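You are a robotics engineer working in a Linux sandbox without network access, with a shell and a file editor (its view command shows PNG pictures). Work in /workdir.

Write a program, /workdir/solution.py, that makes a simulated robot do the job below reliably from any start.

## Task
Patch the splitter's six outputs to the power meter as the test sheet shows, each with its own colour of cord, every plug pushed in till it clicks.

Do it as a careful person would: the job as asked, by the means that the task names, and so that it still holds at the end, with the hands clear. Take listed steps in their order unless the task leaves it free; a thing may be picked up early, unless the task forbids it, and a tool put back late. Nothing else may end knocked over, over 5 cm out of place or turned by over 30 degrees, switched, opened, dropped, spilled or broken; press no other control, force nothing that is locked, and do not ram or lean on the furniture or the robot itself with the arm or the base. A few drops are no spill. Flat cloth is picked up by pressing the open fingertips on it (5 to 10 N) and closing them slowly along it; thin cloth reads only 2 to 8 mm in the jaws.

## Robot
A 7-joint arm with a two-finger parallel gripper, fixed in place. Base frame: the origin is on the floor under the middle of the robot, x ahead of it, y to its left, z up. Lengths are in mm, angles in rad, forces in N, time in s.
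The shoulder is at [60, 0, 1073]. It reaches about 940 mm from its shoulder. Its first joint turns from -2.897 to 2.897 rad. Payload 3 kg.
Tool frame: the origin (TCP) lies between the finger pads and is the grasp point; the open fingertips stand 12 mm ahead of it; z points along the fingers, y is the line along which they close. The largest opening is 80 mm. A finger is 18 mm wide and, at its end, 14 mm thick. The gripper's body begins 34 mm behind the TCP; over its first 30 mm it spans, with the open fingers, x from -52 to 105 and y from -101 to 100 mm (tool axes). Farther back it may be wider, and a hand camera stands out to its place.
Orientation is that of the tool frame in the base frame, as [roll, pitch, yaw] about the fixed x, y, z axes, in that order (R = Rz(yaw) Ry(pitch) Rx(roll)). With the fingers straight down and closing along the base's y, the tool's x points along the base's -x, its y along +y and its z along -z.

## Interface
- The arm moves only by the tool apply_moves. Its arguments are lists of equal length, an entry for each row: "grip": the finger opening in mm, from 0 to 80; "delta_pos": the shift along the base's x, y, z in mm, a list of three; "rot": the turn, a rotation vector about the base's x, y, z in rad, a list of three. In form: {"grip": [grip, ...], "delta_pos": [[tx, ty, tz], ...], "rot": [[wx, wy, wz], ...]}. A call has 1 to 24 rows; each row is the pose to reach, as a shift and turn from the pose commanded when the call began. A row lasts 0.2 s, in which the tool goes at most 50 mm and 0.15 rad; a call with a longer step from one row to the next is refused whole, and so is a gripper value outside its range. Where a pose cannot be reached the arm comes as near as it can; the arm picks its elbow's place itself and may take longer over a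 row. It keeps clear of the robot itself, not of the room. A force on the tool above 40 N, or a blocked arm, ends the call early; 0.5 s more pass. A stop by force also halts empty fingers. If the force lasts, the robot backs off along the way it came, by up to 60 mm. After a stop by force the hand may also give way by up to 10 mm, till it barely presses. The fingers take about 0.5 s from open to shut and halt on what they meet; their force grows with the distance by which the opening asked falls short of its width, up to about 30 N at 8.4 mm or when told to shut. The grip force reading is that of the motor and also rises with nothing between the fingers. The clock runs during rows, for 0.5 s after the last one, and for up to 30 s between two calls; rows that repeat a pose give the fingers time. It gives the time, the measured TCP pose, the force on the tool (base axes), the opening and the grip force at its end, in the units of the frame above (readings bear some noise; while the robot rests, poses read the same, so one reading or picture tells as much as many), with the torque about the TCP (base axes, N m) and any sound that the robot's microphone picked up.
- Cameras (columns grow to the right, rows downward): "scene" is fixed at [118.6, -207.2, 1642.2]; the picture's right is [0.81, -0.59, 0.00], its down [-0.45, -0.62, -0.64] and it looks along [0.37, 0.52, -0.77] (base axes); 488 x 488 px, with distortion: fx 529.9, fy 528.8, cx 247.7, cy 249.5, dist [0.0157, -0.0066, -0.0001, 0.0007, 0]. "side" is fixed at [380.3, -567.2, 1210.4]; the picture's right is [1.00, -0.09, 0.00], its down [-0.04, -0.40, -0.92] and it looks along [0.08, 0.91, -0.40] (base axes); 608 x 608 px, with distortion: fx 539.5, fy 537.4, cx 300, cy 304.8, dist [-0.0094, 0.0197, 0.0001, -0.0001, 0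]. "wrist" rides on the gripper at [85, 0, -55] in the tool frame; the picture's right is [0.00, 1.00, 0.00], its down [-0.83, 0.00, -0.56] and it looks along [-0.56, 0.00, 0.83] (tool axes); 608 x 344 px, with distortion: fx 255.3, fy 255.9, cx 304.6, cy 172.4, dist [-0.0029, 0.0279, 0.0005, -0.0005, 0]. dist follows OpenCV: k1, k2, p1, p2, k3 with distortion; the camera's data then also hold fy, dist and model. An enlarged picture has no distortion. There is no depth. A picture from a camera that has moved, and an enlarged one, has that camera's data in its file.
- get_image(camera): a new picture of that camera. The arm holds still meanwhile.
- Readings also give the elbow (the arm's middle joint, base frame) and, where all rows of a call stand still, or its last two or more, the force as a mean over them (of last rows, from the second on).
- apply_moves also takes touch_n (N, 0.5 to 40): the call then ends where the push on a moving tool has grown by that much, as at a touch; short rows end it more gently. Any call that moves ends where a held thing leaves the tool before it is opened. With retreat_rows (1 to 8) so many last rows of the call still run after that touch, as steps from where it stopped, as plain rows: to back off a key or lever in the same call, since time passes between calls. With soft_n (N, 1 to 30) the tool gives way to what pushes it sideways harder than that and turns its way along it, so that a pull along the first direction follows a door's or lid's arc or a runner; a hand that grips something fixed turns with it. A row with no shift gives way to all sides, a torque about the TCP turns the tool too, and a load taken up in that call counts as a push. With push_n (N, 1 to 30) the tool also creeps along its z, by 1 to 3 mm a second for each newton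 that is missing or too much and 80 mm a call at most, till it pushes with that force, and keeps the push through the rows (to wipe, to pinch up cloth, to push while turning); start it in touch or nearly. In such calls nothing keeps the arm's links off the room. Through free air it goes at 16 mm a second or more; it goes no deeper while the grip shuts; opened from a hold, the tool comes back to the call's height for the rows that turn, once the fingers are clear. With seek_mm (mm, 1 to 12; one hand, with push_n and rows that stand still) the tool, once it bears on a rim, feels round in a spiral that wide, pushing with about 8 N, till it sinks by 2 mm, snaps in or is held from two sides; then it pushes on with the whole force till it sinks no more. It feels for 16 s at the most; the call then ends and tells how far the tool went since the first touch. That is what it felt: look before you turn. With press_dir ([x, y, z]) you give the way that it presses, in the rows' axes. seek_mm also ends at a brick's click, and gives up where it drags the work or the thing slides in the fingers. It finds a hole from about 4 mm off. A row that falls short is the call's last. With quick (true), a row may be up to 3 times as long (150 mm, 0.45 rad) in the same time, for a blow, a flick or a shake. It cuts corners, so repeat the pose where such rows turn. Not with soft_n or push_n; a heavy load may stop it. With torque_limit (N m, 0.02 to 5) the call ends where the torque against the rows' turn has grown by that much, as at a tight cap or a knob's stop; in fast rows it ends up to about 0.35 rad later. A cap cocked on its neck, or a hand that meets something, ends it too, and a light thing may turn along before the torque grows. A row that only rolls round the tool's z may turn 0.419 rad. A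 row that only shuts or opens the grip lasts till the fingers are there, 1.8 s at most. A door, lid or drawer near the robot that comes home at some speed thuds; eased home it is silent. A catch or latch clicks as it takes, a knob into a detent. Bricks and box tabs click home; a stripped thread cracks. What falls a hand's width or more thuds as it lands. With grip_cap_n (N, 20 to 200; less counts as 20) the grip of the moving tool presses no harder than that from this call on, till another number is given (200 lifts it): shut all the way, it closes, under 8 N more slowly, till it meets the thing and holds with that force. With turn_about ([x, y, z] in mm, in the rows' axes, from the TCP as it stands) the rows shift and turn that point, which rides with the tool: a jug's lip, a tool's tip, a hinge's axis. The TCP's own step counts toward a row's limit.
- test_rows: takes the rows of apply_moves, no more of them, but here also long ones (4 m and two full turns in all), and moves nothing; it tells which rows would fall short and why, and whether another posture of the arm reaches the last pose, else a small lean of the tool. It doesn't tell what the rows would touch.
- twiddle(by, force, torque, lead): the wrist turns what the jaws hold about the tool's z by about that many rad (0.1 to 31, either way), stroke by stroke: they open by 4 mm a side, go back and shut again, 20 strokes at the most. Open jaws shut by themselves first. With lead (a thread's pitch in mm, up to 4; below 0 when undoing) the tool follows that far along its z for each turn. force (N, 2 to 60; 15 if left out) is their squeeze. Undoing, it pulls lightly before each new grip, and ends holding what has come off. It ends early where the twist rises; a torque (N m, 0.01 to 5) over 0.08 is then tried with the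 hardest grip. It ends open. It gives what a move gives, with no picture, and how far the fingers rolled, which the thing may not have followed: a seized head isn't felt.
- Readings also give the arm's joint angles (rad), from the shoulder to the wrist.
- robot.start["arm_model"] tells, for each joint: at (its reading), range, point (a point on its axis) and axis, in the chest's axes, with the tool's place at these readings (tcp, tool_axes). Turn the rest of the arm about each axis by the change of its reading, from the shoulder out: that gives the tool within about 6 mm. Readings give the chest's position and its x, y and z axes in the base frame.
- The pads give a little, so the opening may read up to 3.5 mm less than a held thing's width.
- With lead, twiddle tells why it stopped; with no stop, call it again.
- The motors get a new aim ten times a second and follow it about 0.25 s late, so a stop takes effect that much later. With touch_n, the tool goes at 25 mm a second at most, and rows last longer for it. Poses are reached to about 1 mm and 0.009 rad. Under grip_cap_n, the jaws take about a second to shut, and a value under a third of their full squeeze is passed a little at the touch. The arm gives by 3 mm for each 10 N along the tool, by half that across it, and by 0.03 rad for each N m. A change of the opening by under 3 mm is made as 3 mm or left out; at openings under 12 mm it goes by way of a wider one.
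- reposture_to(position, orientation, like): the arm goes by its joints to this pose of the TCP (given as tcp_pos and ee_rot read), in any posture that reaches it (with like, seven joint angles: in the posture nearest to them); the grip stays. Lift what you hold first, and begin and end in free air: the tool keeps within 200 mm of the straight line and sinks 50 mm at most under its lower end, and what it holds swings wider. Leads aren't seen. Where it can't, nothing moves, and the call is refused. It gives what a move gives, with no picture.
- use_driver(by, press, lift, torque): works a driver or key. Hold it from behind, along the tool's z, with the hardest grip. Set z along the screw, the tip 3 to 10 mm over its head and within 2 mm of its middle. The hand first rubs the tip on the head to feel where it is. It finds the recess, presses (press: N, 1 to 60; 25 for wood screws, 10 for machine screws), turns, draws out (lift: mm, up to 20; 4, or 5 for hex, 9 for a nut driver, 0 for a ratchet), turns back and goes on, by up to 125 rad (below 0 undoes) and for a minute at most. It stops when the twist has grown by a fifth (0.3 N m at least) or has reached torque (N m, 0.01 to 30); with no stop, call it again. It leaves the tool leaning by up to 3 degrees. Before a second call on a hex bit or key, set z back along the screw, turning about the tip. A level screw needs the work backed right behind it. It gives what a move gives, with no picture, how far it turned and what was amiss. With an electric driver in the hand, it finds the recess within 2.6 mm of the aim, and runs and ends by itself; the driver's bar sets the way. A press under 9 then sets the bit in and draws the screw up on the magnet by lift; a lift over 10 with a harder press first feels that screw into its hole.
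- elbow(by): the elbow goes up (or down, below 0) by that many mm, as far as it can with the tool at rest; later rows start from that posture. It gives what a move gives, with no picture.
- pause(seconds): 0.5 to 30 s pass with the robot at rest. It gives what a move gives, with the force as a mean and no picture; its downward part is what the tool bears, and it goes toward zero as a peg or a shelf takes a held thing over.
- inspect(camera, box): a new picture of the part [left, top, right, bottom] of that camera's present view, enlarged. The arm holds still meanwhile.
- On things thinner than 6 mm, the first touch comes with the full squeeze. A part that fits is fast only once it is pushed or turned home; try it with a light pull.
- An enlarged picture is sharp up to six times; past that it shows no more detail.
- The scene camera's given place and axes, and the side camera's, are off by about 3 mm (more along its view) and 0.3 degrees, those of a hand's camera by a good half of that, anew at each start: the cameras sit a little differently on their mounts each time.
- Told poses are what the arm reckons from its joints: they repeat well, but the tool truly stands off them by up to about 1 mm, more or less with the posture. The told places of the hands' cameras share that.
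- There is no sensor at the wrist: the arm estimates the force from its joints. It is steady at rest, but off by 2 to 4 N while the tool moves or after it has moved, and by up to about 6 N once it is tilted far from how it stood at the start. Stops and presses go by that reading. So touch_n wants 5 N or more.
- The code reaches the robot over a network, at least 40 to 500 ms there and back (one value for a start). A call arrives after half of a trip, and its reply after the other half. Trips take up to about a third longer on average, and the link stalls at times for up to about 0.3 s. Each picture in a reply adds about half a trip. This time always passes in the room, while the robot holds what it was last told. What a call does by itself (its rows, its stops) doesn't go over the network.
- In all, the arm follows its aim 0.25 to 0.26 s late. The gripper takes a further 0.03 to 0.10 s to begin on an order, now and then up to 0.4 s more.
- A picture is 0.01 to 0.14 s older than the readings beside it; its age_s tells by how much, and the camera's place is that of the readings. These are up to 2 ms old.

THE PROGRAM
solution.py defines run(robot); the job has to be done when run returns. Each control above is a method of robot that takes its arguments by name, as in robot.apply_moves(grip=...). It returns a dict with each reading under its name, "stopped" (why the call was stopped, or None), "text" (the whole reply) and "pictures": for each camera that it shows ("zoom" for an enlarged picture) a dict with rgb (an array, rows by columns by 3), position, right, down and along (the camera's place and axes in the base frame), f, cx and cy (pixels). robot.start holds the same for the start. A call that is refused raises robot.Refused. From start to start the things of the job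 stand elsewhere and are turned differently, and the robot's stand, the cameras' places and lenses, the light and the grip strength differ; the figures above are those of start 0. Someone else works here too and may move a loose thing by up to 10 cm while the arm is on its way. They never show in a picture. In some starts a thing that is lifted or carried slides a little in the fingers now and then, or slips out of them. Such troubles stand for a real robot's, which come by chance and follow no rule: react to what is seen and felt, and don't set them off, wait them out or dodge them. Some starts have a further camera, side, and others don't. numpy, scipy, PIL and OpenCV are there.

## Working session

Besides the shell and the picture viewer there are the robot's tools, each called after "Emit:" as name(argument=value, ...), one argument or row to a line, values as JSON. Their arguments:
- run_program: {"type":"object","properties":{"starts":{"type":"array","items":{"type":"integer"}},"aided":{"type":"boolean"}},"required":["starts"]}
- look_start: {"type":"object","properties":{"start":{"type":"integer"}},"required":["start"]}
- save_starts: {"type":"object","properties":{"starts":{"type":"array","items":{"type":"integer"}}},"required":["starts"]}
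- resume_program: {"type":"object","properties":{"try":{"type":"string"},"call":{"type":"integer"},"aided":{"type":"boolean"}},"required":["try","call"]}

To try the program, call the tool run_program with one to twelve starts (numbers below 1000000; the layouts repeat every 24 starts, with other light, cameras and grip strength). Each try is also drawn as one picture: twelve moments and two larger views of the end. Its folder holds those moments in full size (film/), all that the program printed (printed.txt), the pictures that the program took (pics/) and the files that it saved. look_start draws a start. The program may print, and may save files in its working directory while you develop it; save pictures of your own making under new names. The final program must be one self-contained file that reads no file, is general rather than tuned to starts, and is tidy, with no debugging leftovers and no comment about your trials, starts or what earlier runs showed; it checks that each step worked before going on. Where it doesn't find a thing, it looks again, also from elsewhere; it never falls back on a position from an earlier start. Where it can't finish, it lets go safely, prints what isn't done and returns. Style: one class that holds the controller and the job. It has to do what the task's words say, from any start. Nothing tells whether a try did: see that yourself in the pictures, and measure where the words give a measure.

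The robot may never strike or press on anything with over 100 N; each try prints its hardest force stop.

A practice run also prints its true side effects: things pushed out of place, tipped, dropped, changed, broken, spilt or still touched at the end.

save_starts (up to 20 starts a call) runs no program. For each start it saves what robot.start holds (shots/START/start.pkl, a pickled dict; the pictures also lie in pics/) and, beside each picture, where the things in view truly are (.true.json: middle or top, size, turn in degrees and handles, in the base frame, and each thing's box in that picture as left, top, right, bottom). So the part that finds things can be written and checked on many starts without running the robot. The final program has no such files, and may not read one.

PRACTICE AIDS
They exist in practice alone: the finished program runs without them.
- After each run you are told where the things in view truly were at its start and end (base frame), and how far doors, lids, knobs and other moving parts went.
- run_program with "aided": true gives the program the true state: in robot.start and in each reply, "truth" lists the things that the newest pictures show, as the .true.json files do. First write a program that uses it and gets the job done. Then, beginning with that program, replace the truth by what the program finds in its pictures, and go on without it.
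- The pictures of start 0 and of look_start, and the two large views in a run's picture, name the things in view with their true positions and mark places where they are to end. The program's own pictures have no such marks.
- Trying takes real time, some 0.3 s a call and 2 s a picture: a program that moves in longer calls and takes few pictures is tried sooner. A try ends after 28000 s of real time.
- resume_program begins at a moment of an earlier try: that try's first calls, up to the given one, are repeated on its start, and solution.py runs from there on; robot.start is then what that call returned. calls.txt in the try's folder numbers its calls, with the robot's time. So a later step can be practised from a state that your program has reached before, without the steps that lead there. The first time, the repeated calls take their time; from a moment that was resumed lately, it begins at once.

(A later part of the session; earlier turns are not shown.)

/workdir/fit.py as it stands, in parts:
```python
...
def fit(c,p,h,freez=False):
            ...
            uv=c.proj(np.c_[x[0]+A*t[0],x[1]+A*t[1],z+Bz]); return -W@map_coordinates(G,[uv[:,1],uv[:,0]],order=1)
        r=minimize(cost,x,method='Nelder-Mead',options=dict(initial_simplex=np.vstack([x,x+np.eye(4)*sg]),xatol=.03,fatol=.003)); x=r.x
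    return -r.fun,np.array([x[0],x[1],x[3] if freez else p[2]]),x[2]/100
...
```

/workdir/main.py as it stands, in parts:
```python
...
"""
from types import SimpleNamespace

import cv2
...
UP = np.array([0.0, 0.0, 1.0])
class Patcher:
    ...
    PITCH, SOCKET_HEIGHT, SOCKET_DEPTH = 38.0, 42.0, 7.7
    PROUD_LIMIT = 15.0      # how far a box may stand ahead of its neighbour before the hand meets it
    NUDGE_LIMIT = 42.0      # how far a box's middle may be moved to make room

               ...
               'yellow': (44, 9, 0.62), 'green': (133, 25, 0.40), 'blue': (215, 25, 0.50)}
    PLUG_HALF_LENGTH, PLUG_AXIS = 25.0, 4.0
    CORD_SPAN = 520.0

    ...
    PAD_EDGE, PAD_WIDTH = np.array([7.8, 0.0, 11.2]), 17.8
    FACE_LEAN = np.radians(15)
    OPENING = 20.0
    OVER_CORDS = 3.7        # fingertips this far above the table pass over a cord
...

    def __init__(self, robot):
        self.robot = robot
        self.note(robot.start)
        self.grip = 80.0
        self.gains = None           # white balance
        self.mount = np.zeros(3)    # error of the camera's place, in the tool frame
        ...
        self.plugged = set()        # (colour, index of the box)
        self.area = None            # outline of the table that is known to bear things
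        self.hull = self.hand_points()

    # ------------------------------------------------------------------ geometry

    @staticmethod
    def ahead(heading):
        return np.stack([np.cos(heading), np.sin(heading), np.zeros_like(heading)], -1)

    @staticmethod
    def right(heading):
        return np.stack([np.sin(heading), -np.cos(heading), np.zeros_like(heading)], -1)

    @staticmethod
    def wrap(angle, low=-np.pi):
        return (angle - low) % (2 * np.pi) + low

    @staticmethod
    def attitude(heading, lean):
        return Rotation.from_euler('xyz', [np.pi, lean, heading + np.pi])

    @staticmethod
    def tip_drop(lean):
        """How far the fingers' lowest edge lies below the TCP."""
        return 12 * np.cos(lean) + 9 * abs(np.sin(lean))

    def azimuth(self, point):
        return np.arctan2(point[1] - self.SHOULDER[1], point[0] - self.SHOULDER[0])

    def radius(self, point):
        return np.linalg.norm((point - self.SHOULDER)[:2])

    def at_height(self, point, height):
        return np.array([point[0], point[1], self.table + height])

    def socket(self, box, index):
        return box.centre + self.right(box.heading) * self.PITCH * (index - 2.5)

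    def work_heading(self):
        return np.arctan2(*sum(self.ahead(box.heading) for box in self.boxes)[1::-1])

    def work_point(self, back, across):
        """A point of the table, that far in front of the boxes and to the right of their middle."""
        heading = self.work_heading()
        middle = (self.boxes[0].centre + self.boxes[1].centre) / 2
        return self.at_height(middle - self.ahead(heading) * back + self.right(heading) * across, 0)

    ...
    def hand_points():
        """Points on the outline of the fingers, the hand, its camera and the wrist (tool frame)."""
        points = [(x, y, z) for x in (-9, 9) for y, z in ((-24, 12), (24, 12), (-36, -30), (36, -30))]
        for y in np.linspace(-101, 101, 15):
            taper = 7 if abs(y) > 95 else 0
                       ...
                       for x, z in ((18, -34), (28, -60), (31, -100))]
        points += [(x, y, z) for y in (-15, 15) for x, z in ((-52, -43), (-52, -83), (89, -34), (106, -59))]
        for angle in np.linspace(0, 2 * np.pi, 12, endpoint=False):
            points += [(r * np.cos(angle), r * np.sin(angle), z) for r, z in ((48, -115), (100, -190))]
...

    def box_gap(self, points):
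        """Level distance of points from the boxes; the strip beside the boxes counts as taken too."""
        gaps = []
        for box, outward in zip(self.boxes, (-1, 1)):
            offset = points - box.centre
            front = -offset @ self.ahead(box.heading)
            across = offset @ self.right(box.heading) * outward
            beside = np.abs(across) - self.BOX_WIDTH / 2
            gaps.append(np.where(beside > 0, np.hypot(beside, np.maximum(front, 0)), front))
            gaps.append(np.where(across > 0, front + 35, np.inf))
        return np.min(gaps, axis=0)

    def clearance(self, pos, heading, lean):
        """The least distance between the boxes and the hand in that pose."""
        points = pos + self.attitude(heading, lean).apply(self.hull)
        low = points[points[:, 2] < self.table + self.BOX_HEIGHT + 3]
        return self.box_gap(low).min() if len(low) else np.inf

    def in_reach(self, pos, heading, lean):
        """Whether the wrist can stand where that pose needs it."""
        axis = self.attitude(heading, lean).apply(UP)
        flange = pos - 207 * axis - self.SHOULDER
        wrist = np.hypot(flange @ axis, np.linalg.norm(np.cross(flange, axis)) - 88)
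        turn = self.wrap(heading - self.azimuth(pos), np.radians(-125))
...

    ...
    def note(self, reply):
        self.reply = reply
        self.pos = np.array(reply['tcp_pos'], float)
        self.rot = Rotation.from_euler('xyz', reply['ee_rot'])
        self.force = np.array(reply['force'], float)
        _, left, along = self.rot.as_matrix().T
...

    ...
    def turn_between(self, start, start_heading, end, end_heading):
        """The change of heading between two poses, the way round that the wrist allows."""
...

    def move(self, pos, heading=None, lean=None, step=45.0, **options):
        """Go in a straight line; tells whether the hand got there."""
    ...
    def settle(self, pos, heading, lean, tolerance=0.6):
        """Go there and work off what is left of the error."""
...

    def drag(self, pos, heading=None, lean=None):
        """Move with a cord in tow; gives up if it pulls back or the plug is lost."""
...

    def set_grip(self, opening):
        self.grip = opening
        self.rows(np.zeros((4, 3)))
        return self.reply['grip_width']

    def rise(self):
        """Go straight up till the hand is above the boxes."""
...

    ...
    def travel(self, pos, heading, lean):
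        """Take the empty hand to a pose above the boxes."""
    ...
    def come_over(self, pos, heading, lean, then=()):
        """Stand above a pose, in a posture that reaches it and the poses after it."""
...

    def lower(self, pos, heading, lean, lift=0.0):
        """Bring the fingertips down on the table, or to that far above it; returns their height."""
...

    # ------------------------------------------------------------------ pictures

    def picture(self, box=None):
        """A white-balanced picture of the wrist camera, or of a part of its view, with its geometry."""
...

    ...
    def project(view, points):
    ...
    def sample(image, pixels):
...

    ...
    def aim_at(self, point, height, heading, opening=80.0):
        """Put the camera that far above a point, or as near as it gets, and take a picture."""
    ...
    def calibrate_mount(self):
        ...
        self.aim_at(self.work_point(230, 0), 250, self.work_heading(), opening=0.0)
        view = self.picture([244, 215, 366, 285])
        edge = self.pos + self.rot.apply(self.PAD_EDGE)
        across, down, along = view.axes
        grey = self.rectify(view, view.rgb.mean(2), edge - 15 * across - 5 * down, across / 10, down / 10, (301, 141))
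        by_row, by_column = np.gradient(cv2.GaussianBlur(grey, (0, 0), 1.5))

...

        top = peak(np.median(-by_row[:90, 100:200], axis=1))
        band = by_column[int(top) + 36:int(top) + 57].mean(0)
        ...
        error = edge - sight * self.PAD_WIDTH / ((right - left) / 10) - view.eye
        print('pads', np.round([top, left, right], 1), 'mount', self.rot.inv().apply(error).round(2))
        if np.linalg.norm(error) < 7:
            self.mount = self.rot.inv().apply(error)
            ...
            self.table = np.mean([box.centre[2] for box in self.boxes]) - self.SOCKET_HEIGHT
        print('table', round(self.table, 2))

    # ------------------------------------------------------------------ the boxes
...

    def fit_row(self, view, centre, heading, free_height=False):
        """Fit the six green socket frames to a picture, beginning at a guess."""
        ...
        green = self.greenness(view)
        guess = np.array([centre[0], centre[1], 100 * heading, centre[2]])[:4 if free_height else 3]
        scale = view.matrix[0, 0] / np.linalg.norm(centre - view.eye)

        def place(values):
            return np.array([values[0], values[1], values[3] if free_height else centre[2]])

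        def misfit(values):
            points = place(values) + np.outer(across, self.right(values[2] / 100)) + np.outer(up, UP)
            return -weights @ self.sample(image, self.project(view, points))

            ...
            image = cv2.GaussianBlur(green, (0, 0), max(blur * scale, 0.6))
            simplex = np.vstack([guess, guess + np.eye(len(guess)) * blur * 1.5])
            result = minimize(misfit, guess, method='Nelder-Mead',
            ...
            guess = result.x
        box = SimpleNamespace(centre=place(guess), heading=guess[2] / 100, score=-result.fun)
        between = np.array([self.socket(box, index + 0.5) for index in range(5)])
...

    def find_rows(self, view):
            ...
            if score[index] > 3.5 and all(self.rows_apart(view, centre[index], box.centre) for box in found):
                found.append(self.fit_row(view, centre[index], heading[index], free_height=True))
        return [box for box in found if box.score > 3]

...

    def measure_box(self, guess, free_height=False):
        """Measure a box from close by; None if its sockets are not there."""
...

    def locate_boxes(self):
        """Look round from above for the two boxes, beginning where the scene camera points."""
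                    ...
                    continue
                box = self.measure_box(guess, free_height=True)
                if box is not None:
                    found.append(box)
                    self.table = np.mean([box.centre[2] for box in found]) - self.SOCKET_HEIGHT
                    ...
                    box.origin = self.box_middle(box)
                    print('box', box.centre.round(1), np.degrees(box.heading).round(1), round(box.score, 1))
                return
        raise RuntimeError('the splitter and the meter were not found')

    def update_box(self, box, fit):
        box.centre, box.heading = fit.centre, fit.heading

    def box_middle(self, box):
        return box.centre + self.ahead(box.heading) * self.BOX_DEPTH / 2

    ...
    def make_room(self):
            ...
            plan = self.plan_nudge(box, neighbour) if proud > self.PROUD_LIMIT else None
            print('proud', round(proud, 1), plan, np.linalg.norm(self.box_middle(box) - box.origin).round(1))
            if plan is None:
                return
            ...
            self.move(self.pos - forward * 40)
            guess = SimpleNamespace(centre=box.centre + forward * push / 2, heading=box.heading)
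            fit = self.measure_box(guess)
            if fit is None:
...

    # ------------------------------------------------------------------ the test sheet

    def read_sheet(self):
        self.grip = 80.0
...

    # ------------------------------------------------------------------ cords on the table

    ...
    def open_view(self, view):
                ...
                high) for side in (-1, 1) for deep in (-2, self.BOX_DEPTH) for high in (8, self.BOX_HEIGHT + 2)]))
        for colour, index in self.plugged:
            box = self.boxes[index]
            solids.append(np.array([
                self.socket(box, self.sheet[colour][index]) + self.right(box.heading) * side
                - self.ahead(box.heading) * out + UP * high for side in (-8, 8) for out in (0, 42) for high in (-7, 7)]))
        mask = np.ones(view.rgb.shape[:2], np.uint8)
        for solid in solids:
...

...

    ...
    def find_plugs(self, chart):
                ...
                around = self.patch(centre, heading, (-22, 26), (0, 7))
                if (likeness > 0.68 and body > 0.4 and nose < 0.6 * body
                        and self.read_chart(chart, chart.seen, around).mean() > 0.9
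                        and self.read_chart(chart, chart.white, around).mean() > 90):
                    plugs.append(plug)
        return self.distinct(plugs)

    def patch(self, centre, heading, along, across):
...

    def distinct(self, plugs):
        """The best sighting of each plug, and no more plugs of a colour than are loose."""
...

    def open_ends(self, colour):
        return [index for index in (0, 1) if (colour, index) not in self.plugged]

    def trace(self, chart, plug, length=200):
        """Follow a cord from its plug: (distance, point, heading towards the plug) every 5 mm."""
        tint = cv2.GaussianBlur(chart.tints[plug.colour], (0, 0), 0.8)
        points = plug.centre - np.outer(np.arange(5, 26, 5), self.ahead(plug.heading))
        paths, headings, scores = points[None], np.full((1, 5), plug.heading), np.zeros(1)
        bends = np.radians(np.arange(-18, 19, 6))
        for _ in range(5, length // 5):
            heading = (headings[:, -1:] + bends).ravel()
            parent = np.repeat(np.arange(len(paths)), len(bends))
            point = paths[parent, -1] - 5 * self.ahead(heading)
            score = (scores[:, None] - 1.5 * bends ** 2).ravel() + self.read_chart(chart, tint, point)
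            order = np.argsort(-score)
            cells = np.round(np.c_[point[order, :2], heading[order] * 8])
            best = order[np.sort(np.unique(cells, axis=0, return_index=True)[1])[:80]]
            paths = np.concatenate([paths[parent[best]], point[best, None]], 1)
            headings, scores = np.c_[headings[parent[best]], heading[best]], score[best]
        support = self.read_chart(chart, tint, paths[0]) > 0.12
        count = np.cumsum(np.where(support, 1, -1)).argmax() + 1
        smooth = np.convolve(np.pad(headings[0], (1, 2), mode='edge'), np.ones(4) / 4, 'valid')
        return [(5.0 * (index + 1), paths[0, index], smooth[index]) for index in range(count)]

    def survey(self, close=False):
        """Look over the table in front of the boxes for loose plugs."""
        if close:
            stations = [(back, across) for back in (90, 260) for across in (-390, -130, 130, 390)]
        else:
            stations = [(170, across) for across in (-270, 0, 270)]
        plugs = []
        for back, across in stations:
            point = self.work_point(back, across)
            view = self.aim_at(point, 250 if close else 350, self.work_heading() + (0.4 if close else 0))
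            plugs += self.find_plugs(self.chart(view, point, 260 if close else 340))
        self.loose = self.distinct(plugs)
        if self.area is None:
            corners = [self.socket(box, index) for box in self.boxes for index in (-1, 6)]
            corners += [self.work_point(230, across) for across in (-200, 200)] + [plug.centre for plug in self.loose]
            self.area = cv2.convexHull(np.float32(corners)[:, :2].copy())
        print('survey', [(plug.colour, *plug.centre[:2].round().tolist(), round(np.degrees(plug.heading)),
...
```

View /workdir/v/a.png

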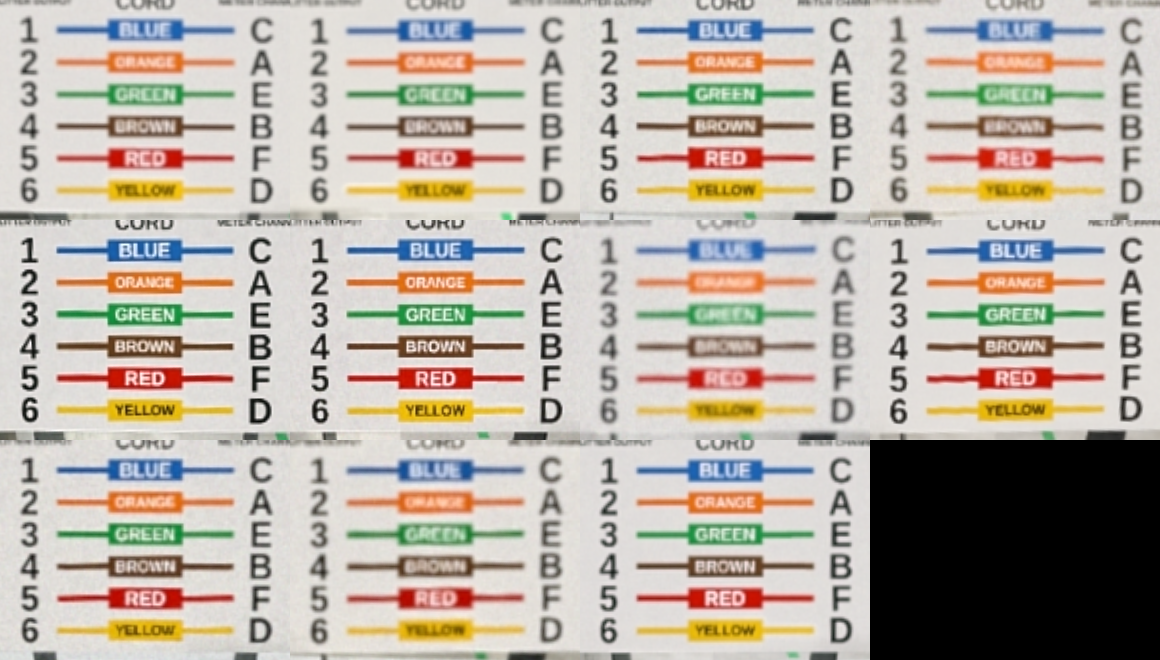

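```bash
cd /workdir && cp main.py main_v1.py && python3 - <<'E'
s=open('main.py').read()
def between(a,b):
    i=s.index(a); j=s.index(b,i); return i,j
def repl(a,b,new):
    global s
    i,j=between(a,b); s=s[:i]+new+s[j:]
def sub(a,b):
    global s
    assert s.count(a)==1,(a,s.count(a)); s=s.replace(a,b)

sub("""    PROUD_LIMIT = 15.0 ""","""    FOOT_INSET, FOOT_SIZE = 14.0, 20.0
    FREE_DEPTH = 125.0      # beside the boxes the table is bare this far behind their fronts
    PROUD_LIMIT = 15.0 """)
sub("""    PLUG_HALF_LENGTH, PLUG_AXIS = 25.0, 4.0
""","""    PLUG_HALF_LENGTH, PLUG_AXIS, SEATED_LENGTH = 25.0, 4.0, 55.0
""")
sub("""        self.area = None            # outline of the table that is known to bear things
""","""        self.setbacks = Counter()   # (colour, index of the box) -> steps that did not seat that plug
        self.least_likeness = 0.8   # how well a plug's outline has to match
        self.area = None            # outline of the table that is known to bear things
        self.clicks = 0
        self.chance = np.random.default_rng(0)
""")
sub("""        self.note(robot.start)
        self.grip = 80.0
""","""        self.grip = 80.0
""")
sub("""        self.hull = self.hand_points()
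""","""        self.hull = self.hand_points()
        self.note(robot.start)
""")
sub("from types import SimpleNamespace\n","from collections import Counter\nfrom types import SimpleNamespace\n")
repl("    def work_heading(self):","    def work_heading(self):","""    def socket_for(self, colour, end):
        return self.socket(self.boxes[end], self.sheet[colour][end])

    def on_box(self, box, points):
        \"\"\"How far points lie behind a box's front and to the right of its middle.\"\"\"
        return (points - box.centre) @ self.ahead(box.heading), (points - box.centre) @ self.right(box.heading)

""")
repl("        points = [(x, y, z) for x in (-9, 9)","        for y in np.linspace(-101","""        points = [(x, y * wide, z) for x in (-9, 9) for wide, z in ((24, 12), (30, -10), (36, -30))
                  for y in (-1, -0.5, 0, 0.5, 1)]
""")
sub("""        points += [(x, y, z) for y in (-15, 15) for x, z in ((-52, -43), (-52, -83), (89, -34), (106, -59))]
""","""        points += [(x, y, z) for y in (-15, 0, 15)
                   for x, z in ((-52, -43), (-52, -83), (45, -40), (67, -37), (89, -34), (106, -59))]
""")
repl("    def box_gap(self","    def in_reach(","""    def box_gap(self, points):
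        \"\"\"Level distance of points from the boxes.\"\"\"
        gaps = []
        for box in self.boxes:
            depth, across = self.on_box(box, points)
            beside = abs(across) - self.BOX_WIDTH / 2
            gaps.append(np.where(beside > 0, np.hypot(beside, np.minimum(depth, 0)), -depth))
        return np.min(gaps, axis=0)

    def clearance(self, pos, heading, lean):
        \"\"\"The least distance of the hand in that pose from the boxes, their plugs and what stands behind.\"\"\"
        points = pos + self.attitude(heading, lean).apply(self.hull)
        height = points[:, 2] - self.table
        depth = (points - self.work_point(0, 0)) @ self.ahead(self.work_heading())
        gaps = [self.box_gap(points[height < self.BOX_HEIGHT + 3]), self.FREE_DEPTH - depth[height < 250]]
        low = points[height < self.SOCKET_HEIGHT + 10]
        for colour, end in self.plugged:
            depth, across = self.on_box(self.boxes[end], low)
            across = across - self.PITCH * (self.sheet[colour][end] - 2.5)
            gaps.append(np.hypot(across, np.minimum(depth + self.SEATED_LENGTH, 0)) - 8)
        return np.concatenate(gaps).min(initial=np.inf)

""")
sub("""        self.reply = reply
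        self.pos""","""        self.reply = reply
        self.clicks += 'snap' in str(reply.get('heard'))
        if reply.get('heard') or reply.get('stopped'): print('      @', round(reply['time']), reply.get('heard'), str(reply.get('stopped'))[:70], np.round(reply['force']).tolist())  # DBG
        self.pos""")
repl("    def drag(self","    def set_grip(","""    def creep(self, pos, heading=None, lean=None, force=8):
        \"\"\"Move with care; gives up where something keeps resisting or a held thing is lost.\"\"\"
        heading = self.heading if heading is None else heading
        lean = self.lean if lean is None else lean
        rest = self.force
        for attempt in range(4):
            start = self.pos
            if self.move(pos, heading, lean, step=20, touch_n=force):
                return True
            if ('force' not in str(self.reply['stopped']) or np.linalg.norm(self.force - rest) > 9
                    or (attempt and np.linalg.norm(self.pos - start) < 10)):
                break
        return False

""")
sub("self.rows(np.zeros((4, 3)))","self.rows(np.zeros((3, 3)))")
repl("    def lower(self","    # ------------------------------------------------------------------ pictures","""    def lower(self, point, heading, lean, lift=0.0):
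        \"\"\"Bring the fingertips down on the table, or to that far above it; returns their height.\"\"\"
        floor = self.at_height(point, self.tip_drop(lean))
        if self.clearance(floor, heading, lean) > 25:
            self.move(floor + UP * 18, heading, lean, step=30)
        elif not self.creep(floor + UP * 14, heading, lean, 7):
            return self.pos[2] - floor[2]
        self.settle(floor + UP * 12, heading, lean, 0.8)
        self.move(floor + UP * (lift or -5), heading, lean, step=2, touch_n=6 if lift else 5)
        height = self.pos[2] - floor[2]
        if not lift and self.reply['stopped'] and height < 1.5:
            self.table += 0.3 * height
        return height

""")
sub("-by_row[:90, 100:200]","-by_row[:100, 100:200]")
sub("""        print('pads', np.round([top, left, right], 1), 'mount', self.rot.inv().apply(error).round(2))
""","""        print('pads', np.round([top, left, right], 1), 'mount', self.rot.inv().apply(error).round(2))  # DBG
""")
sub("""        print('table', round(self.table, 2))
""","""        print('table', round(self.table, 2))  # DBG
""")
sub("""(301, 141))""","""(301, 161))""")
sub("""self.picture([244, 215, 366, 285])""","""self.picture([239, 214, 371, 289])""")
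sub("""                    print('box', box.centre.round(1), np.degrees(box.heading).round(1), round(box.score, 1))
""","""                    print('box', box.centre.round(1), np.degrees(box.heading).round(1), round(box.score, 1))  # DBG
""")
repl("    def measure_box(","    def locate_boxes(","""    def measure_box(self, guess):
        \"\"\"Measure a box from close by; None if its sockets are not there.\"\"\"
        view = self.face_view(guess)
        fits = [self.fit_row(view, box.centre, box.heading) for box in (guess, *self.find_rows(view))
                if np.linalg.norm(box.centre - guess.centre) < 150]
        box = max(fits, key=lambda fit: fit.score)
        box.view = view
        return box if box.score > 5 else None

    def remeasure(self, box):
        \"\"\"Bring a box's place up to date; returns the picture of its front.\"\"\"
        for shift in (0, 60, -60):
            fit = self.measure_box(SimpleNamespace(
                centre=box.centre + self.right(box.heading) * shift + self.ahead(box.heading) * min(shift, 0),
                heading=box.heading))
            if fit is not None:
                box.centre, box.heading = fit.centre, fit.heading
                print('remeasured', box.centre.round(1), np.degrees(box.heading).round(1), round(fit.score, 1), 'moved', np.linalg.norm((self.box_middle(box) - box.origin)[:2]).round(1))  # DBG
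                return fit.view
        raise RuntimeError('a box was lost from sight')

""")
sub("self.measure_box(guess, free_height=True)","self.measure_box(guess)")
sub("""                if box is not None:
                    found.append(box)""","""                if box is not None and box.score > 7:
                    found.append(box)""")
repl("    def update_box(","    def box_middle(","")
sub("def fit_row(self, view, centre, heading, free_height=False):","def fit_row(self, view, centre, heading):")
sub("""        guess = np.array([centre[0], centre[1], 100 * heading, centre[2]])[:4 if free_height else 3]
""","""        guess = np.append(centre, 100 * heading)
""")
repl("        def place(values):","        def misfit(","")
sub("points = place(values) + np.outer(across, self.right(values[2] / 100))","points = values[:3] + np.outer(across, self.right(values[3] / 100))")
sub("np.eye(len(guess))","np.eye(4)")
sub("SimpleNamespace(centre=place(guess), heading=guess[2] / 100","SimpleNamespace(centre=guess[:3], heading=guess[3] / 100")
sub("heading[index], free_height=True)","heading[index])")
sub("""            print('proud', round(proud, 1), plan, np.linalg.norm(self.box_middle(box) - box.origin).round(1))
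""","""            print('proud', round(proud, 1), plan)  # DBG
""")
repl("            guess = SimpleNamespace(centre=box.centre + forward * push / 2","    # ------------------------------------------------------------------ the test sheet","""            box.centre = box.centre + forward * push / 2
            self.remeasure(box)

""")
repl("    def read_sheet(self):","    # ------------------------------------------------------------------ cords on the table",'''    @staticmethod
    def against_paper(view):
        """A picture of the sheet, given against the white of its paper."""
        size = int(view.matrix[0, 0] / 26) * 2 + 1
        paper = cv2.morphologyEx(cv2.blur(view.rgb.min(2), (3, 3)), cv2.MORPH_CLOSE, np.ones((size, size), np.uint8))
        return view.rgb / np.maximum(paper, 60)[..., None]

    @staticmethod
    def find_bars(ink):
        """The left and right ends of the six bars in an upside-down mask of ink, top row first, or None."""
        for step, length in ((cv2.MORPH_CLOSE, 5), (cv2.MORPH_OPEN, 17)):
            ink = cv2.morphologyEx(np.uint8(ink), step, np.ones((1, length), np.uint8))
        _, labels, stats, centres = cv2.connectedComponentsWithStats(ink)
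        width = stats[:, cv2.CC_STAT_WIDTH]
        wide = np.nonzero((width > 55) & (width < 150) & (stats[:, cv2.CC_STAT_HEIGHT] < 0.3 * width))[0]
        for one in wide:
            stack = wide[(abs(centres[wide, 0] - centres[one, 0]) < 14) & (abs(width[wide] / width[one] - 1) < 0.2)]
            stack = stack[np.argsort(-centres[stack, 1])]
            for bars in (stack[first:first + 6] for first in range(len(stack) - 5)):
                pitch = -np.diff(centres[bars, 1])
                if np.ptp(pitch) < 0.5 * pitch.mean():
                    pixels = [np.argwhere(labels == bar)[:, ::-1] for bar in bars]
                    return np.array([[bar[abs(bar[:, 0] - end) < 4].mean(0)
                                      for end in (bar[:, 0].max(), bar[:, 0].min())] for bar in pixels])
        return None

    @staticmethod
    def glyph_likeness(ink, glyph):
        """How well a character matches somewhere in a patch of ink."""
        drawn = cv2.putText(np.zeros((160, 160), np.uint8), glyph, (20, 130), cv2.FONT_HERSHEY_SIMPLEX, 4, 255, 14)
        left, top, wide, high = cv2.boundingRect(drawn)
        drawn = drawn[top:top + high, left:left + wide].astype(np.float32)
        shapes = [cv2.resize(drawn, (round(height * stretch * wide / high), height), interpolation=cv2.INTER_AREA)
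                  for height in (19, 21, 23, 25) for stretch in (0.8, 0.95, 1.1)]
        return max(cv2.matchTemplate(ink, cv2.GaussianBlur(np.pad(shape, 3), (0, 0), 1), cv2.TM_CCOEFF_NORMED).max()
                   for shape in shapes)

    def decipher(self, image, bars):
        """Read each bar's colour, output and channel; None if one of them is unclear."""
        plan = np.float32([(end, 30 + 32 * row) for row in range(6) for end in (60, 230)])
        sheet = cv2.warpPerspective(image, cv2.findHomography(bars.reshape(-1, 2), plan)[0], (290, 220))
        rows = [sheet[10 + 32 * row:51 + 32 * row] for row in range(6)]
        labels = [row[12:29, 110:180].reshape(-1, 3) for row in rows]
        tints = self.tints(np.array([label[np.argsort(np.ptp(label, axis=1))[-350:]].mean(0) for label in labels]))
        scores = [np.transpose(list(tints.values()))]
        for glyphs, columns in (('123456', slice(8, 56)), ('ABCDEF', slice(236, 284))):
            scores.append(np.array([[self.glyph_likeness(1 - row[:, columns].mean(2), glyph) for glyph in glyphs]
                                    for row in rows]))
        picks = [linear_sum_assignment(-score)[1] for score in scores]
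        if any(score[range(6), pick].min() < least for score, pick, least in zip(scores, picks, (0.2, 0.7, 0.75))):
            return None
        return {list(tints)[colour]: (output, channel) for colour, output, channel in zip(*picks)}

    def read_sheet(self):
        """Read the sheet that stands behind the boxes, from as many places as it takes."""
        self.grip = 80.0
        for back, across, height in ((210, 0, 430), (150, 0, 400), (180, -70, 450), (180, 70, 380), (260, 0, 450)):
            self.travel(self.work_point(back, across) + UP * height, self.work_heading(), np.radians(40))
            image = self.against_paper(self.picture())
            for level in (0.76, 0.68, 0.84):
                bars = self.find_bars(image.min(2) < level)
                sheet = None if bars is None else self.decipher(image, bars)
                if sheet:
                    self.sheet = sheet
                    print('sheet:', ', '.join(f'{output + 1} {colour} {"ABCDEF"[channel]}'
                                              for colour, (output, channel) in sheet.items()))
                    return
        raise RuntimeError('the test sheet could not be read')

''')
repl("        for colour, index in self.plugged:\n            box = self.boxes[index]\n            solids","        mask = np.ones(view.rgb","""        for colour, end in self.plugged:
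            heading = self.boxes[end].heading
            solids.append(np.array([
                self.socket_for(colour, end) + self.right(heading) * side - self.ahead(heading) * out + UP * high
                for side in (-8, 8) for out in (0, self.SEATED_LENGTH) for high in (-8, 7)]))
""")
sub("if (likeness > 0.68 and body","if (likeness > self.least_likeness and body")
sub("""                    plugs.append(plug)
        return self.distinct(plugs)
""","""                    plugs.append(plug)
        return sorted(plugs, key=lambda plug: -plug.likeness)
""")
i=s.index("    def distinct(self, plugs):")
s=s[:i]+'''    def open_ends(self, colour):
        return [end for end in (0, 1) if (colour, end) not in self.plugged]

    def missing(self):
        """How many plugs are neither seated nor seen."""
        return 2 * len(self.sheet) - len(self.plugged) - len(self.loose)

    def look(self, point, height, heading, half):
        """Chart the table round a point and bring the list of loose plugs up to date."""
        chart = self.chart(self.aim_at(point, height, heading), point, half)
        plugs = self.find_plugs(chart)
        remembered = [plug for plug in self.loose if np.linalg.norm(plug.centre - point) > 110
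                      and all(other.colour != plug.colour or np.linalg.norm(other.centre - plug.centre) > 70
                              for other in plugs)]
        self.loose = []
        for plug in plugs + remembered:
            alike = [other for other in self.loose if other.colour == plug.colour]
            if (len(alike) < len(self.open_ends(plug.colour))
                    and all(np.linalg.norm(plug.centre - other.centre) > 25 for other in alike)
                    and all(np.linalg.norm(plug.centre - other.centre) > 6 for other in self.loose)):
                self.loose.append(plug)
        return chart

    def survey(self):
        """Look over the table in front of the boxes till all loose plugs are found."""
        stations = [(170, across, 350, 0.0) for across in (-270, 0, 270)]
        stations += [(20, side * 380, 300, -side * 0.85) for side in (1, -1)]
        stations += [(back, across * side, 250, 0.4 * side) for back, side in ((90, 1), (260, -1))
                     for across in (-390, -130, 130, 390)]
        for back, across, height, turn in stations:
            if not self.missing():
                break
            known = self.loose
            self.look(self.work_point(back, across), height, self.work_heading() + turn, height)
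            self.loose += [plug for plug in known if all(plug.colour != other.colour for other in self.loose)]
        if self.area is None:
            corners = [self.socket(box, index) for box in self.boxes for index in (-1, 6)]
            corners += [self.work_point(260, across) for across in (-260, 260)] + [plug.centre for plug in self.loose]
            self.area = cv2.convexHull(np.float32(corners)[:, :2].copy())
        print('survey', round(self.reply['time']), 'missing', self.missing(), [(plug.colour, *plug.centre[:2].round().astype(int).tolist(), round(np.degrees(plug.heading)), round(float(plug.likeness), 2)) for plug in self.loose])  # DBG

    def trace(self, chart, plug, length=330):
        """Follow a cord from its plug, also where it is hidden; gives its points every 5 mm."""
        tint = np.where(chart.seen, cv2.GaussianBlur(chart.tints[plug.colour], (0, 0), 0.8), 0.1)
        points = plug.centre - np.outer(np.arange(5, 26, 5), self.ahead(plug.heading))
        paths, headings, scores = points[None], np.full((1, 5), plug.heading), np.zeros(1)
        bends = np.radians(np.arange(-18, 19, 6))
        for _ in range(5, length // 5):
            heading = (headings[:, -1:] + bends).ravel()
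            parent = np.repeat(np.arange(len(paths)), len(bends))
            point = paths[parent, -1] - 5 * self.ahead(heading)
            fresh = np.linalg.norm(paths[parent, :-4] - point[:, None], axis=2).min(1) > 6
            score = (scores[:, None] - 1.5 * bends ** 2).ravel() + self.read_chart(chart, tint, point) * fresh
            order = np.argsort(-score)
            cells = np.round(np.c_[point[order, :2] / 1.5, heading[order] * 6])
            best = order[np.sort(np.unique(cells, axis=0, return_index=True)[1])[:250]]
            paths = np.concatenate([paths[parent[best]], point[best, None]], 1)
            headings, scores = np.c_[headings[parent[best]], heading[best]], score[best]
        seen = self.read_chart(chart, chart.seen, paths[0]) > 0.5
        found = seen & (self.read_chart(chart, tint, paths[0]) > 0.12)
        count = np.cumsum(2 * found - seen.astype(int))[::-1].argmax()
        smooth = np.convolve(np.pad(headings[0], (1, 2), mode='edge'), np.ones(4) / 4, 'valid')
        return [SimpleNamespace(distance=5.0 * (index + 1), point=paths[0, index], heading=smooth[index],
                                found=found[index]) for index in range(len(found) - count)]

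    def examine(self, expected):
        """Look closely at a plug; returns it with its surroundings, or None if it is not there."""
        known = self.loose
        chart = self.look(expected.centre, 250, self.work_heading(), 280)
        alike = [plug for plug in self.loose if plug.colour == expected.colour
                 and np.linalg.norm(plug.centre - expected.centre) < 70 and all(plug is not old for old in known)]
        if not alike:
            print('not there', expected.colour, expected.centre.round())  # DBG
            return None
        plug = min(alike, key=lambda plug: np.linalg.norm(plug.centre - expected.centre))
        plug.chart, plug.cord = chart, self.trace(chart, plug)
        plug.others = self.foreign(chart, plug)
        plug.end = self.destination(plug)
        return plug

    def foreign(self, chart, plug):
        """The chart's cords and plugs, less this plug and its cord."""
        own = np.zeros(chart.wires.shape, np.uint8)
        line = np.array([plug.centre] + [piece.point for piece in plug.cord])
        cv2.polylines(own, [np.round(line - chart.origin)[:, :2].astype(np.int32)], False, 1, 7)
        body = self.patch(plug.centre, plug.heading, (-18, 22), (0, 7)).reshape(-1, 3)
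        cv2.fillConvexPoly(own, cv2.convexHull(np.round(body - chart.origin)[:, :2].astype(np.int32)), 1)
        return (chart.wires & (own == 0)).astype(np.float32)

    def destination(self, plug):
        """The index of the box that a plug is to go into."""
        ends = self.open_ends(plug.colour)
        mates = [other.centre for other in self.loose if other.colour == plug.colour and other is not plug]
        offset = plug.centre - (mates[0] if mates else self.work_point(0, 0))
        return ends[0] if len(ends) == 1 else int(offset @ (self.boxes[1].centre - self.boxes[0].centre) > 0)

    # ------------------------------------------------------------------ bringing a plug within reach

    def clutter(self, plug, centre, heading, along, across):
        """Area of other cords within a patch on each side of a line."""
        values = self.read_chart(plug.chart, plug.others, self.patch(centre, heading, along, across))
        return values[:len(values) // 2].sum(), values[len(values) // 2:].sum()

    def meets_plug(self, plug, centre, heading, opening=OPENING):
        """Whether the fingers or the camera would come down on another plug."""
        for other in self.loose:
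            offset = other.centre + np.outer(np.arange(-15, 26, 5), self.ahead(other.heading)) - centre
            along, across = offset @ self.ahead(heading), abs(offset @ self.right(heading))
            if other is not plug and (np.any((along > -12) & (along < 16) & (across < opening / 2 + 19))
                                      or np.any((abs(along + 97) < 20) & (across < 19))):
                return True
        return False

    def accessible(self, point, heading, lean=LEAN, margin=5.0):
        pos = self.at_height(point, self.tip_drop(lean))
        return self.in_reach(pos, heading, lean) and self.clearance(pos, heading, lean) > margin

    def is_crossed(self, plug):
        """Whether another cord runs over or under the plug's body."""
        return min(self.clutter(plug, plug.centre, plug.heading, (-12, 26), (8, 12))) > 5

    def is_crowded(self, plug):
        return sum(self.clutter(plug, plug.centre, plug.heading, (-10, 8), (8, 25))) > 6

    def slack(self, plug, point, distance):
        """How much cord is to spare when the place that far from the plug is brought to a point."""
        spans = [np.linalg.norm(point - self.socket_for(colour, end))
                 for colour, end in self.plugged if colour == plug.colour]
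        return self.CORD_SPAN - distance - max(spans, default=0)

    def list_holds(self, plug):
        """The ways to take a plug or its cord for laying it elsewhere, the best first."""
        body = SimpleNamespace(distance=-3.0, point=plug.centre + self.ahead(plug.heading) * 3, heading=plug.heading)
        holds = []
        for piece in [body] + [piece for piece in plug.cord[3:16] + plug.cord[16::2] if piece.found]:
            for skew in np.radians((0,) if piece is body else (0, 20, -20, 40, -40, 60, -60)):
                opening = self.OPENING if piece is body else 16 + 9 * abs(np.tan(skew))
                for flip, lean, extra in ((0, self.LEAN, 0), (0, self.STEEP, 10), (np.pi, self.LEAN, 30),
                                          (np.pi, self.STEEP, 30)):
                    heading = piece.heading + skew + flip
                    point = piece.point + self.ahead(heading) * (0 if piece is body else 2 * np.sin(lean))
                    if not self.accessible(point, heading, lean, 4):
                        continue
                    if piece is body:
                        cost = 70 * self.is_crossed(plug)
                    else:
                        wires = sum(self.clutter(plug, point, heading, (-8, 5), (3, opening / 2 + 15)))
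                        cost = 20 + piece.distance / 3 + 35 * skew ** 2 + min(6 * wires, 90)
                    cost += extra + 100 * self.meets_plug(plug, point, heading, opening)
                    cost += self.chance.uniform(0, 15 * max(self.setbacks[plug.colour, plug.end] - 1, 0))
                    holds.append(SimpleNamespace(distance=piece.distance, point=point, along=piece.heading, cost=cost,
                                                 heading=heading, flip=flip, lean=lean, opening=opening))
        return sorted(holds, key=lambda hold: hold.cost)

    def choose_spot(self, plug, hold):
        """Where to bring the hand so that a plug held close lies clear and within reach."""
        chart = plug.chart
        room = cv2.distanceTransform((chart.seen & (plug.others == 0)).astype(np.uint8), cv2.DIST_L2, 3)
        shifts = np.stack(np.meshgrid(np.arange(-200, 201, 10), np.arange(-200, 201, 10), 0), -1).reshape(-1, 3)
        shifts = shifts[self.box_gap(plug.centre + shifts) > 100]
        length = np.linalg.norm(shifts, axis=1)
        spots = []
        for heading in self.work_heading() + np.radians(np.arange(-90, 91, 15)):
            outline = np.array([self.ahead(heading) * along + self.right(heading) * across
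                                for along in (-14, -3, 8, 20, 30) for across in (-20, -10, 0, 10, 20)])
            free = self.read_chart(chart, room, (plug.centre + shifts)[:, None] + outline).min(1)
            costs = (length / 4 + np.maximum(shifts @ self.ahead(hold.along), 0) / 2 + 60 * (length < 35)
                     + 25 * abs(self.wrap(heading - hold.along)) + 12 * np.maximum(12 - free, 0) + 100 * (free < 3))
            spots += [(cost, plug.centre + shift, heading) for cost, shift in zip(costs, shifts)]
        for _, centre, heading in sorted(spots, key=lambda spot: spot[0])[:4000]:
            hand = centre - self.ahead(heading) * hold.distance
            if (cv2.pointPolygonTest(self.area, (centre[0], centre[1]), True) > 0 and 300 < self.radius(centre) < 790
                    and self.slack(plug, hand, hold.distance) > 0 and self.accessible(centre, heading, margin=25)
                    and self.accessible(hand, heading + hold.flip, hold.lean, 10)):
                return hand, heading + hold.flip
        return None

    def choose_tow(self, plug, hold):
        """Where to bring the hand so that a cord held far from its plug draws it out to the open table."""
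        across = (hold.point - self.work_point(0, 0)) @ self.right(self.work_heading())
        goal = self.work_point(280, np.clip(across, -230, 230))
        for share in np.linspace(1, 0.2, 9):
            hand = hold.point + share * (goal - hold.point)
            if (np.linalg.norm(hand - hold.point) > 40 and self.slack(plug, hand, hold.distance) > 0
                    and self.accessible(hand, hold.heading, hold.lean, 10)):
                return hand, hold.heading
        return None

    def relay(self, plug, hold):
        """Take a plug or its cord and lay it elsewhere; tells whether the arm could try."""
        spot = (self.choose_spot if hold.distance <= 80 else self.choose_tow)(plug, hold)
        if spot is None:
            return False
        hand, heading = spot
        floor = self.tip_drop(hold.lean)
        self.grip = hold.opening
        print('  relay d', hold.distance, 'cost', round(hold.cost), 'at', hold.point[:2].round(), round(np.degrees(hold.heading)), 'skew', round(np.degrees(self.wrap(hold.heading - hold.along))), 'lean', round(np.degrees(hold.lean)), 'to', hand[:2].round(), round(np.degrees(heading)))  # DBG
        if not self.come_over(self.at_height(hold.point, floor), hold.heading, hold.lean,
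                              [(self.at_height(hand, floor + 5), heading, hold.lean)]):
            return False
        height = self.lower(hold.point, hold.heading, hold.lean, self.OVER_CORDS if hold.distance < 0 else 0)
        if height > 7:
            self.rise()
            return True
        self.set_grip(0.0)
        print('  height', round(height, 1), 'width', self.reply['grip_width'])  # DBG
        back = self.pos - self.ahead(hold.along) * (35 if self.is_crossed(plug) else 3) + UP * 6
        if self.clearance(back, hold.heading, hold.lean) < 3:
            back = self.pos + UP * 6
        if self.creep(back, hold.heading):
            self.convey(self.at_height(hand, floor + 22), heading)
        plug.centre = self.at_height(self.pos, self.PLUG_AXIS) + self.ahead(self.heading + hold.flip) * hold.distance
        if hold.distance > 80:
            plug.centre = self.at_height(self.pos + (plug.cord[0].point - self.pos) * hold.distance
                                         / np.linalg.norm(plug.cord[0].point - self.pos), self.PLUG_AXIS)
        self.put_down()
        return True

    def convey(self, goal, heading):
        """Bring what the fingers hold to a pose, by a way that keeps the hand clear."""
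        start, start_heading, lean = self.pos, self.heading, self.lean
        turn = self.turn_between(start, start_heading, goal, heading)
        away = -self.ahead(self.work_heading())
        least = min(self.clearance(start, start_heading, lean) - 1, 6)

        def is_clear(via, part):
            legs = ((start, via, 0, part), (via, goal, part, 1))
            return all(self.clearance(begin + share * (end - begin),
                                      start_heading + turn * (first + share * (last - first)), lean) > least
                       for begin, end, first, last in legs for share in np.linspace(0.1, 1, 10))

        middle = (start + goal) / 2 + UP * 10
        detours = [(middle, 0.5), (start + away * 50 + UP * 20, 0.0), (middle + away * 40 + UP * 25, 0.5),
                   (start + away * 90 + UP * 40, 0.3), (middle + away * 80 + UP * 50, 0.5)]
        via, part = next((detour for detour in detours if is_clear(*detour)),
                         (self.at_height(start, self.TRAVEL_HEIGHT), 0.0))
        return self.creep(via, start_heading + turn * part, lean) and self.creep(goal, heading, lean)

    def put_down(self):
        """Lower what the fingers hold to the table, let go and rise."""
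        floor = self.at_height(self.pos, self.tip_drop(self.lean) + 5)
        if self.clearance(floor, self.heading, self.lean) > 2:
            self.move(floor, step=6, touch_n=7)
        self.set_grip(self.OPENING)
        self.rise()

    def rake(self, plug):
        """Hook the shut fingertips behind a cord that lies against a box and draw it out."""
        line = [SimpleNamespace(distance=-7.0, point=plug.centre + self.ahead(plug.heading) * 7)]
        line += [piece for piece in plug.cord if piece.found]
        points = np.array([piece.point for piece in line])
        widths = np.interp([piece.distance for piece in line], (0, 25), (4.5, 1.5))
        floor = self.tip_drop(self.LEAN)
        options = []
        for piece in line:
            heading = min(self.boxes, key=lambda box: np.linalg.norm(box.centre - piece.point)).heading
            beside = abs((points - piece.point) @ self.right(heading)) < 17
            edge = np.max(((points - piece.point) @ self.ahead(heading) + widths)[beside])
            for gap, cost in ((8, 0), (5, 10), (2.5, 45), (-3, 150 + 3 * abs(piece.distance + 7))):
                pos = self.at_height(piece.point + self.ahead(heading) * (edge + gap + 2.6), floor)
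                if edge < 25 and self.accessible(pos, heading, margin=3):
                    options.append((cost + abs(piece.distance - 55) + self.chance.uniform(0, 20), piece, pos, heading))
                    break
        if not options:
            return False
        _, piece, pos, heading = min(options, key=lambda option: option[0])
        stroke = np.clip(140 - self.box_gap(pos[None])[0] + max(piece.distance - 55, 0), 45, 220)
        while stroke > 30 and self.slack(plug, pos - self.ahead(heading) * stroke, piece.distance) < 0:
            stroke -= 10
        end = pos - self.ahead(heading) * stroke
        print('  rake d', piece.distance, 'at', pos[:2].round(), 'stroke', round(stroke))  # DBG
        self.grip = 0.0
        if not self.come_over(pos, heading, self.LEAN, [(end, heading, self.LEAN)]):
            return False
        height = self.lower(pos, heading, self.LEAN)
        print('  height', round(height, 1))  # DBG
        if height < 9:
            if height > 1.8:
                self.rows(np.outer(np.arange(9), -self.ahead(heading) * 2.5) - UP)
            self.creep(self.at_height(end, floor + 0.9))
            self.move(self.pos + self.ahead(heading) * 4 + UP * 12)
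            plug.centre = plug.centre - self.ahead(heading) * stroke / 2
        self.rise()
        return True

    def shift(self, plug):
        """Get a plug out to where the hand can take it."""
        holds = self.list_holds(plug)
        near_box = self.box_gap(plug.centre[None])[0] < 110
        hard = not holds or holds[0].cost > 120 or self.setbacks[plug.colour, plug.end] % 4 == 3
        if near_box and hard and self.rake(plug):
            return
        for _ in range(3):
            if not holds or self.relay(plug, holds[0]):
                return
            holds = [hold for hold in holds if abs(self.wrap(hold.heading - holds[0].heading)) > 0.5
                     or abs(hold.distance - holds[0].distance) > 50]

    # ------------------------------------------------------------------ plugging in

    def holding(self):
        return 6.8 < self.reply['grip_width'] < 9.4

    def staging(self, box, index):
        return self.at_height(self.socket(box, index) - self.ahead(box.heading) * 70, self.CARRY_HEIGHT)

    def pick(self, plug, box, index):
        """Take a plug by its body; returns how far its nose is ahead and how high the hand has to be, or None."""
        high = self.is_crowded(plug) or self.is_crossed(plug)
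        point = plug.centre - self.ahead(plug.heading) * (0 if high else 3)
        seat = self.socket(box, index) - self.ahead(box.heading) * 15 + UP * 11
        self.grip = self.OPENING
        if not self.come_over(self.at_height(point, self.tip_drop(self.LEAN)), plug.heading, self.LEAN,
                              [(pos, box.heading, self.LEAN) for pos in (self.staging(box, index), seat)]):
            return None
        height = self.lower(point, plug.heading, self.LEAN, self.OVER_CORDS if high else 0)
        if height < self.OVER_CORDS + 1.6:
            self.set_grip(0.0)
        print('  pick', 'high' if high else 'deep', round(height, 1), self.reply['grip_width'], 'table', round(self.table, 1))  # DBG
        if not self.holding():
            self.set_grip(self.OPENING)
            self.rise()
            return None
        return SimpleNamespace(nose=self.PLUG_HALF_LENGTH - (self.pos - plug.centre) @ self.ahead(plug.heading),
                               level=self.pos[2] + self.SOCKET_HEIGHT - self.PLUG_AXIS)

    def carry(self, box, index):
        """Bring the held plug in front of its socket."""
        lifted = self.at_height(self.pos, 55)
        if self.clearance(lifted - self.ahead(self.heading) * 15, self.heading, self.LEAN) > 5:
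            lifted -= self.ahead(self.heading) * 15
        return (self.creep(lifted) and self.holding() and self.convey(self.staging(box, index), box.heading)
                and self.holding())

    def press(self, forward, rest, limit, end):
        """Push on in small steps till the latch clicks, the force passes a limit or the hand the end."""
        for _ in range(14):
            if self.clicks or not self.holding():
                break
            self.rows(np.outer([1, 2, 2], forward))
            print('     press', round((self.pos - end) @ forward, 1), round((rest - self.force) @ forward, 1))  # DBG
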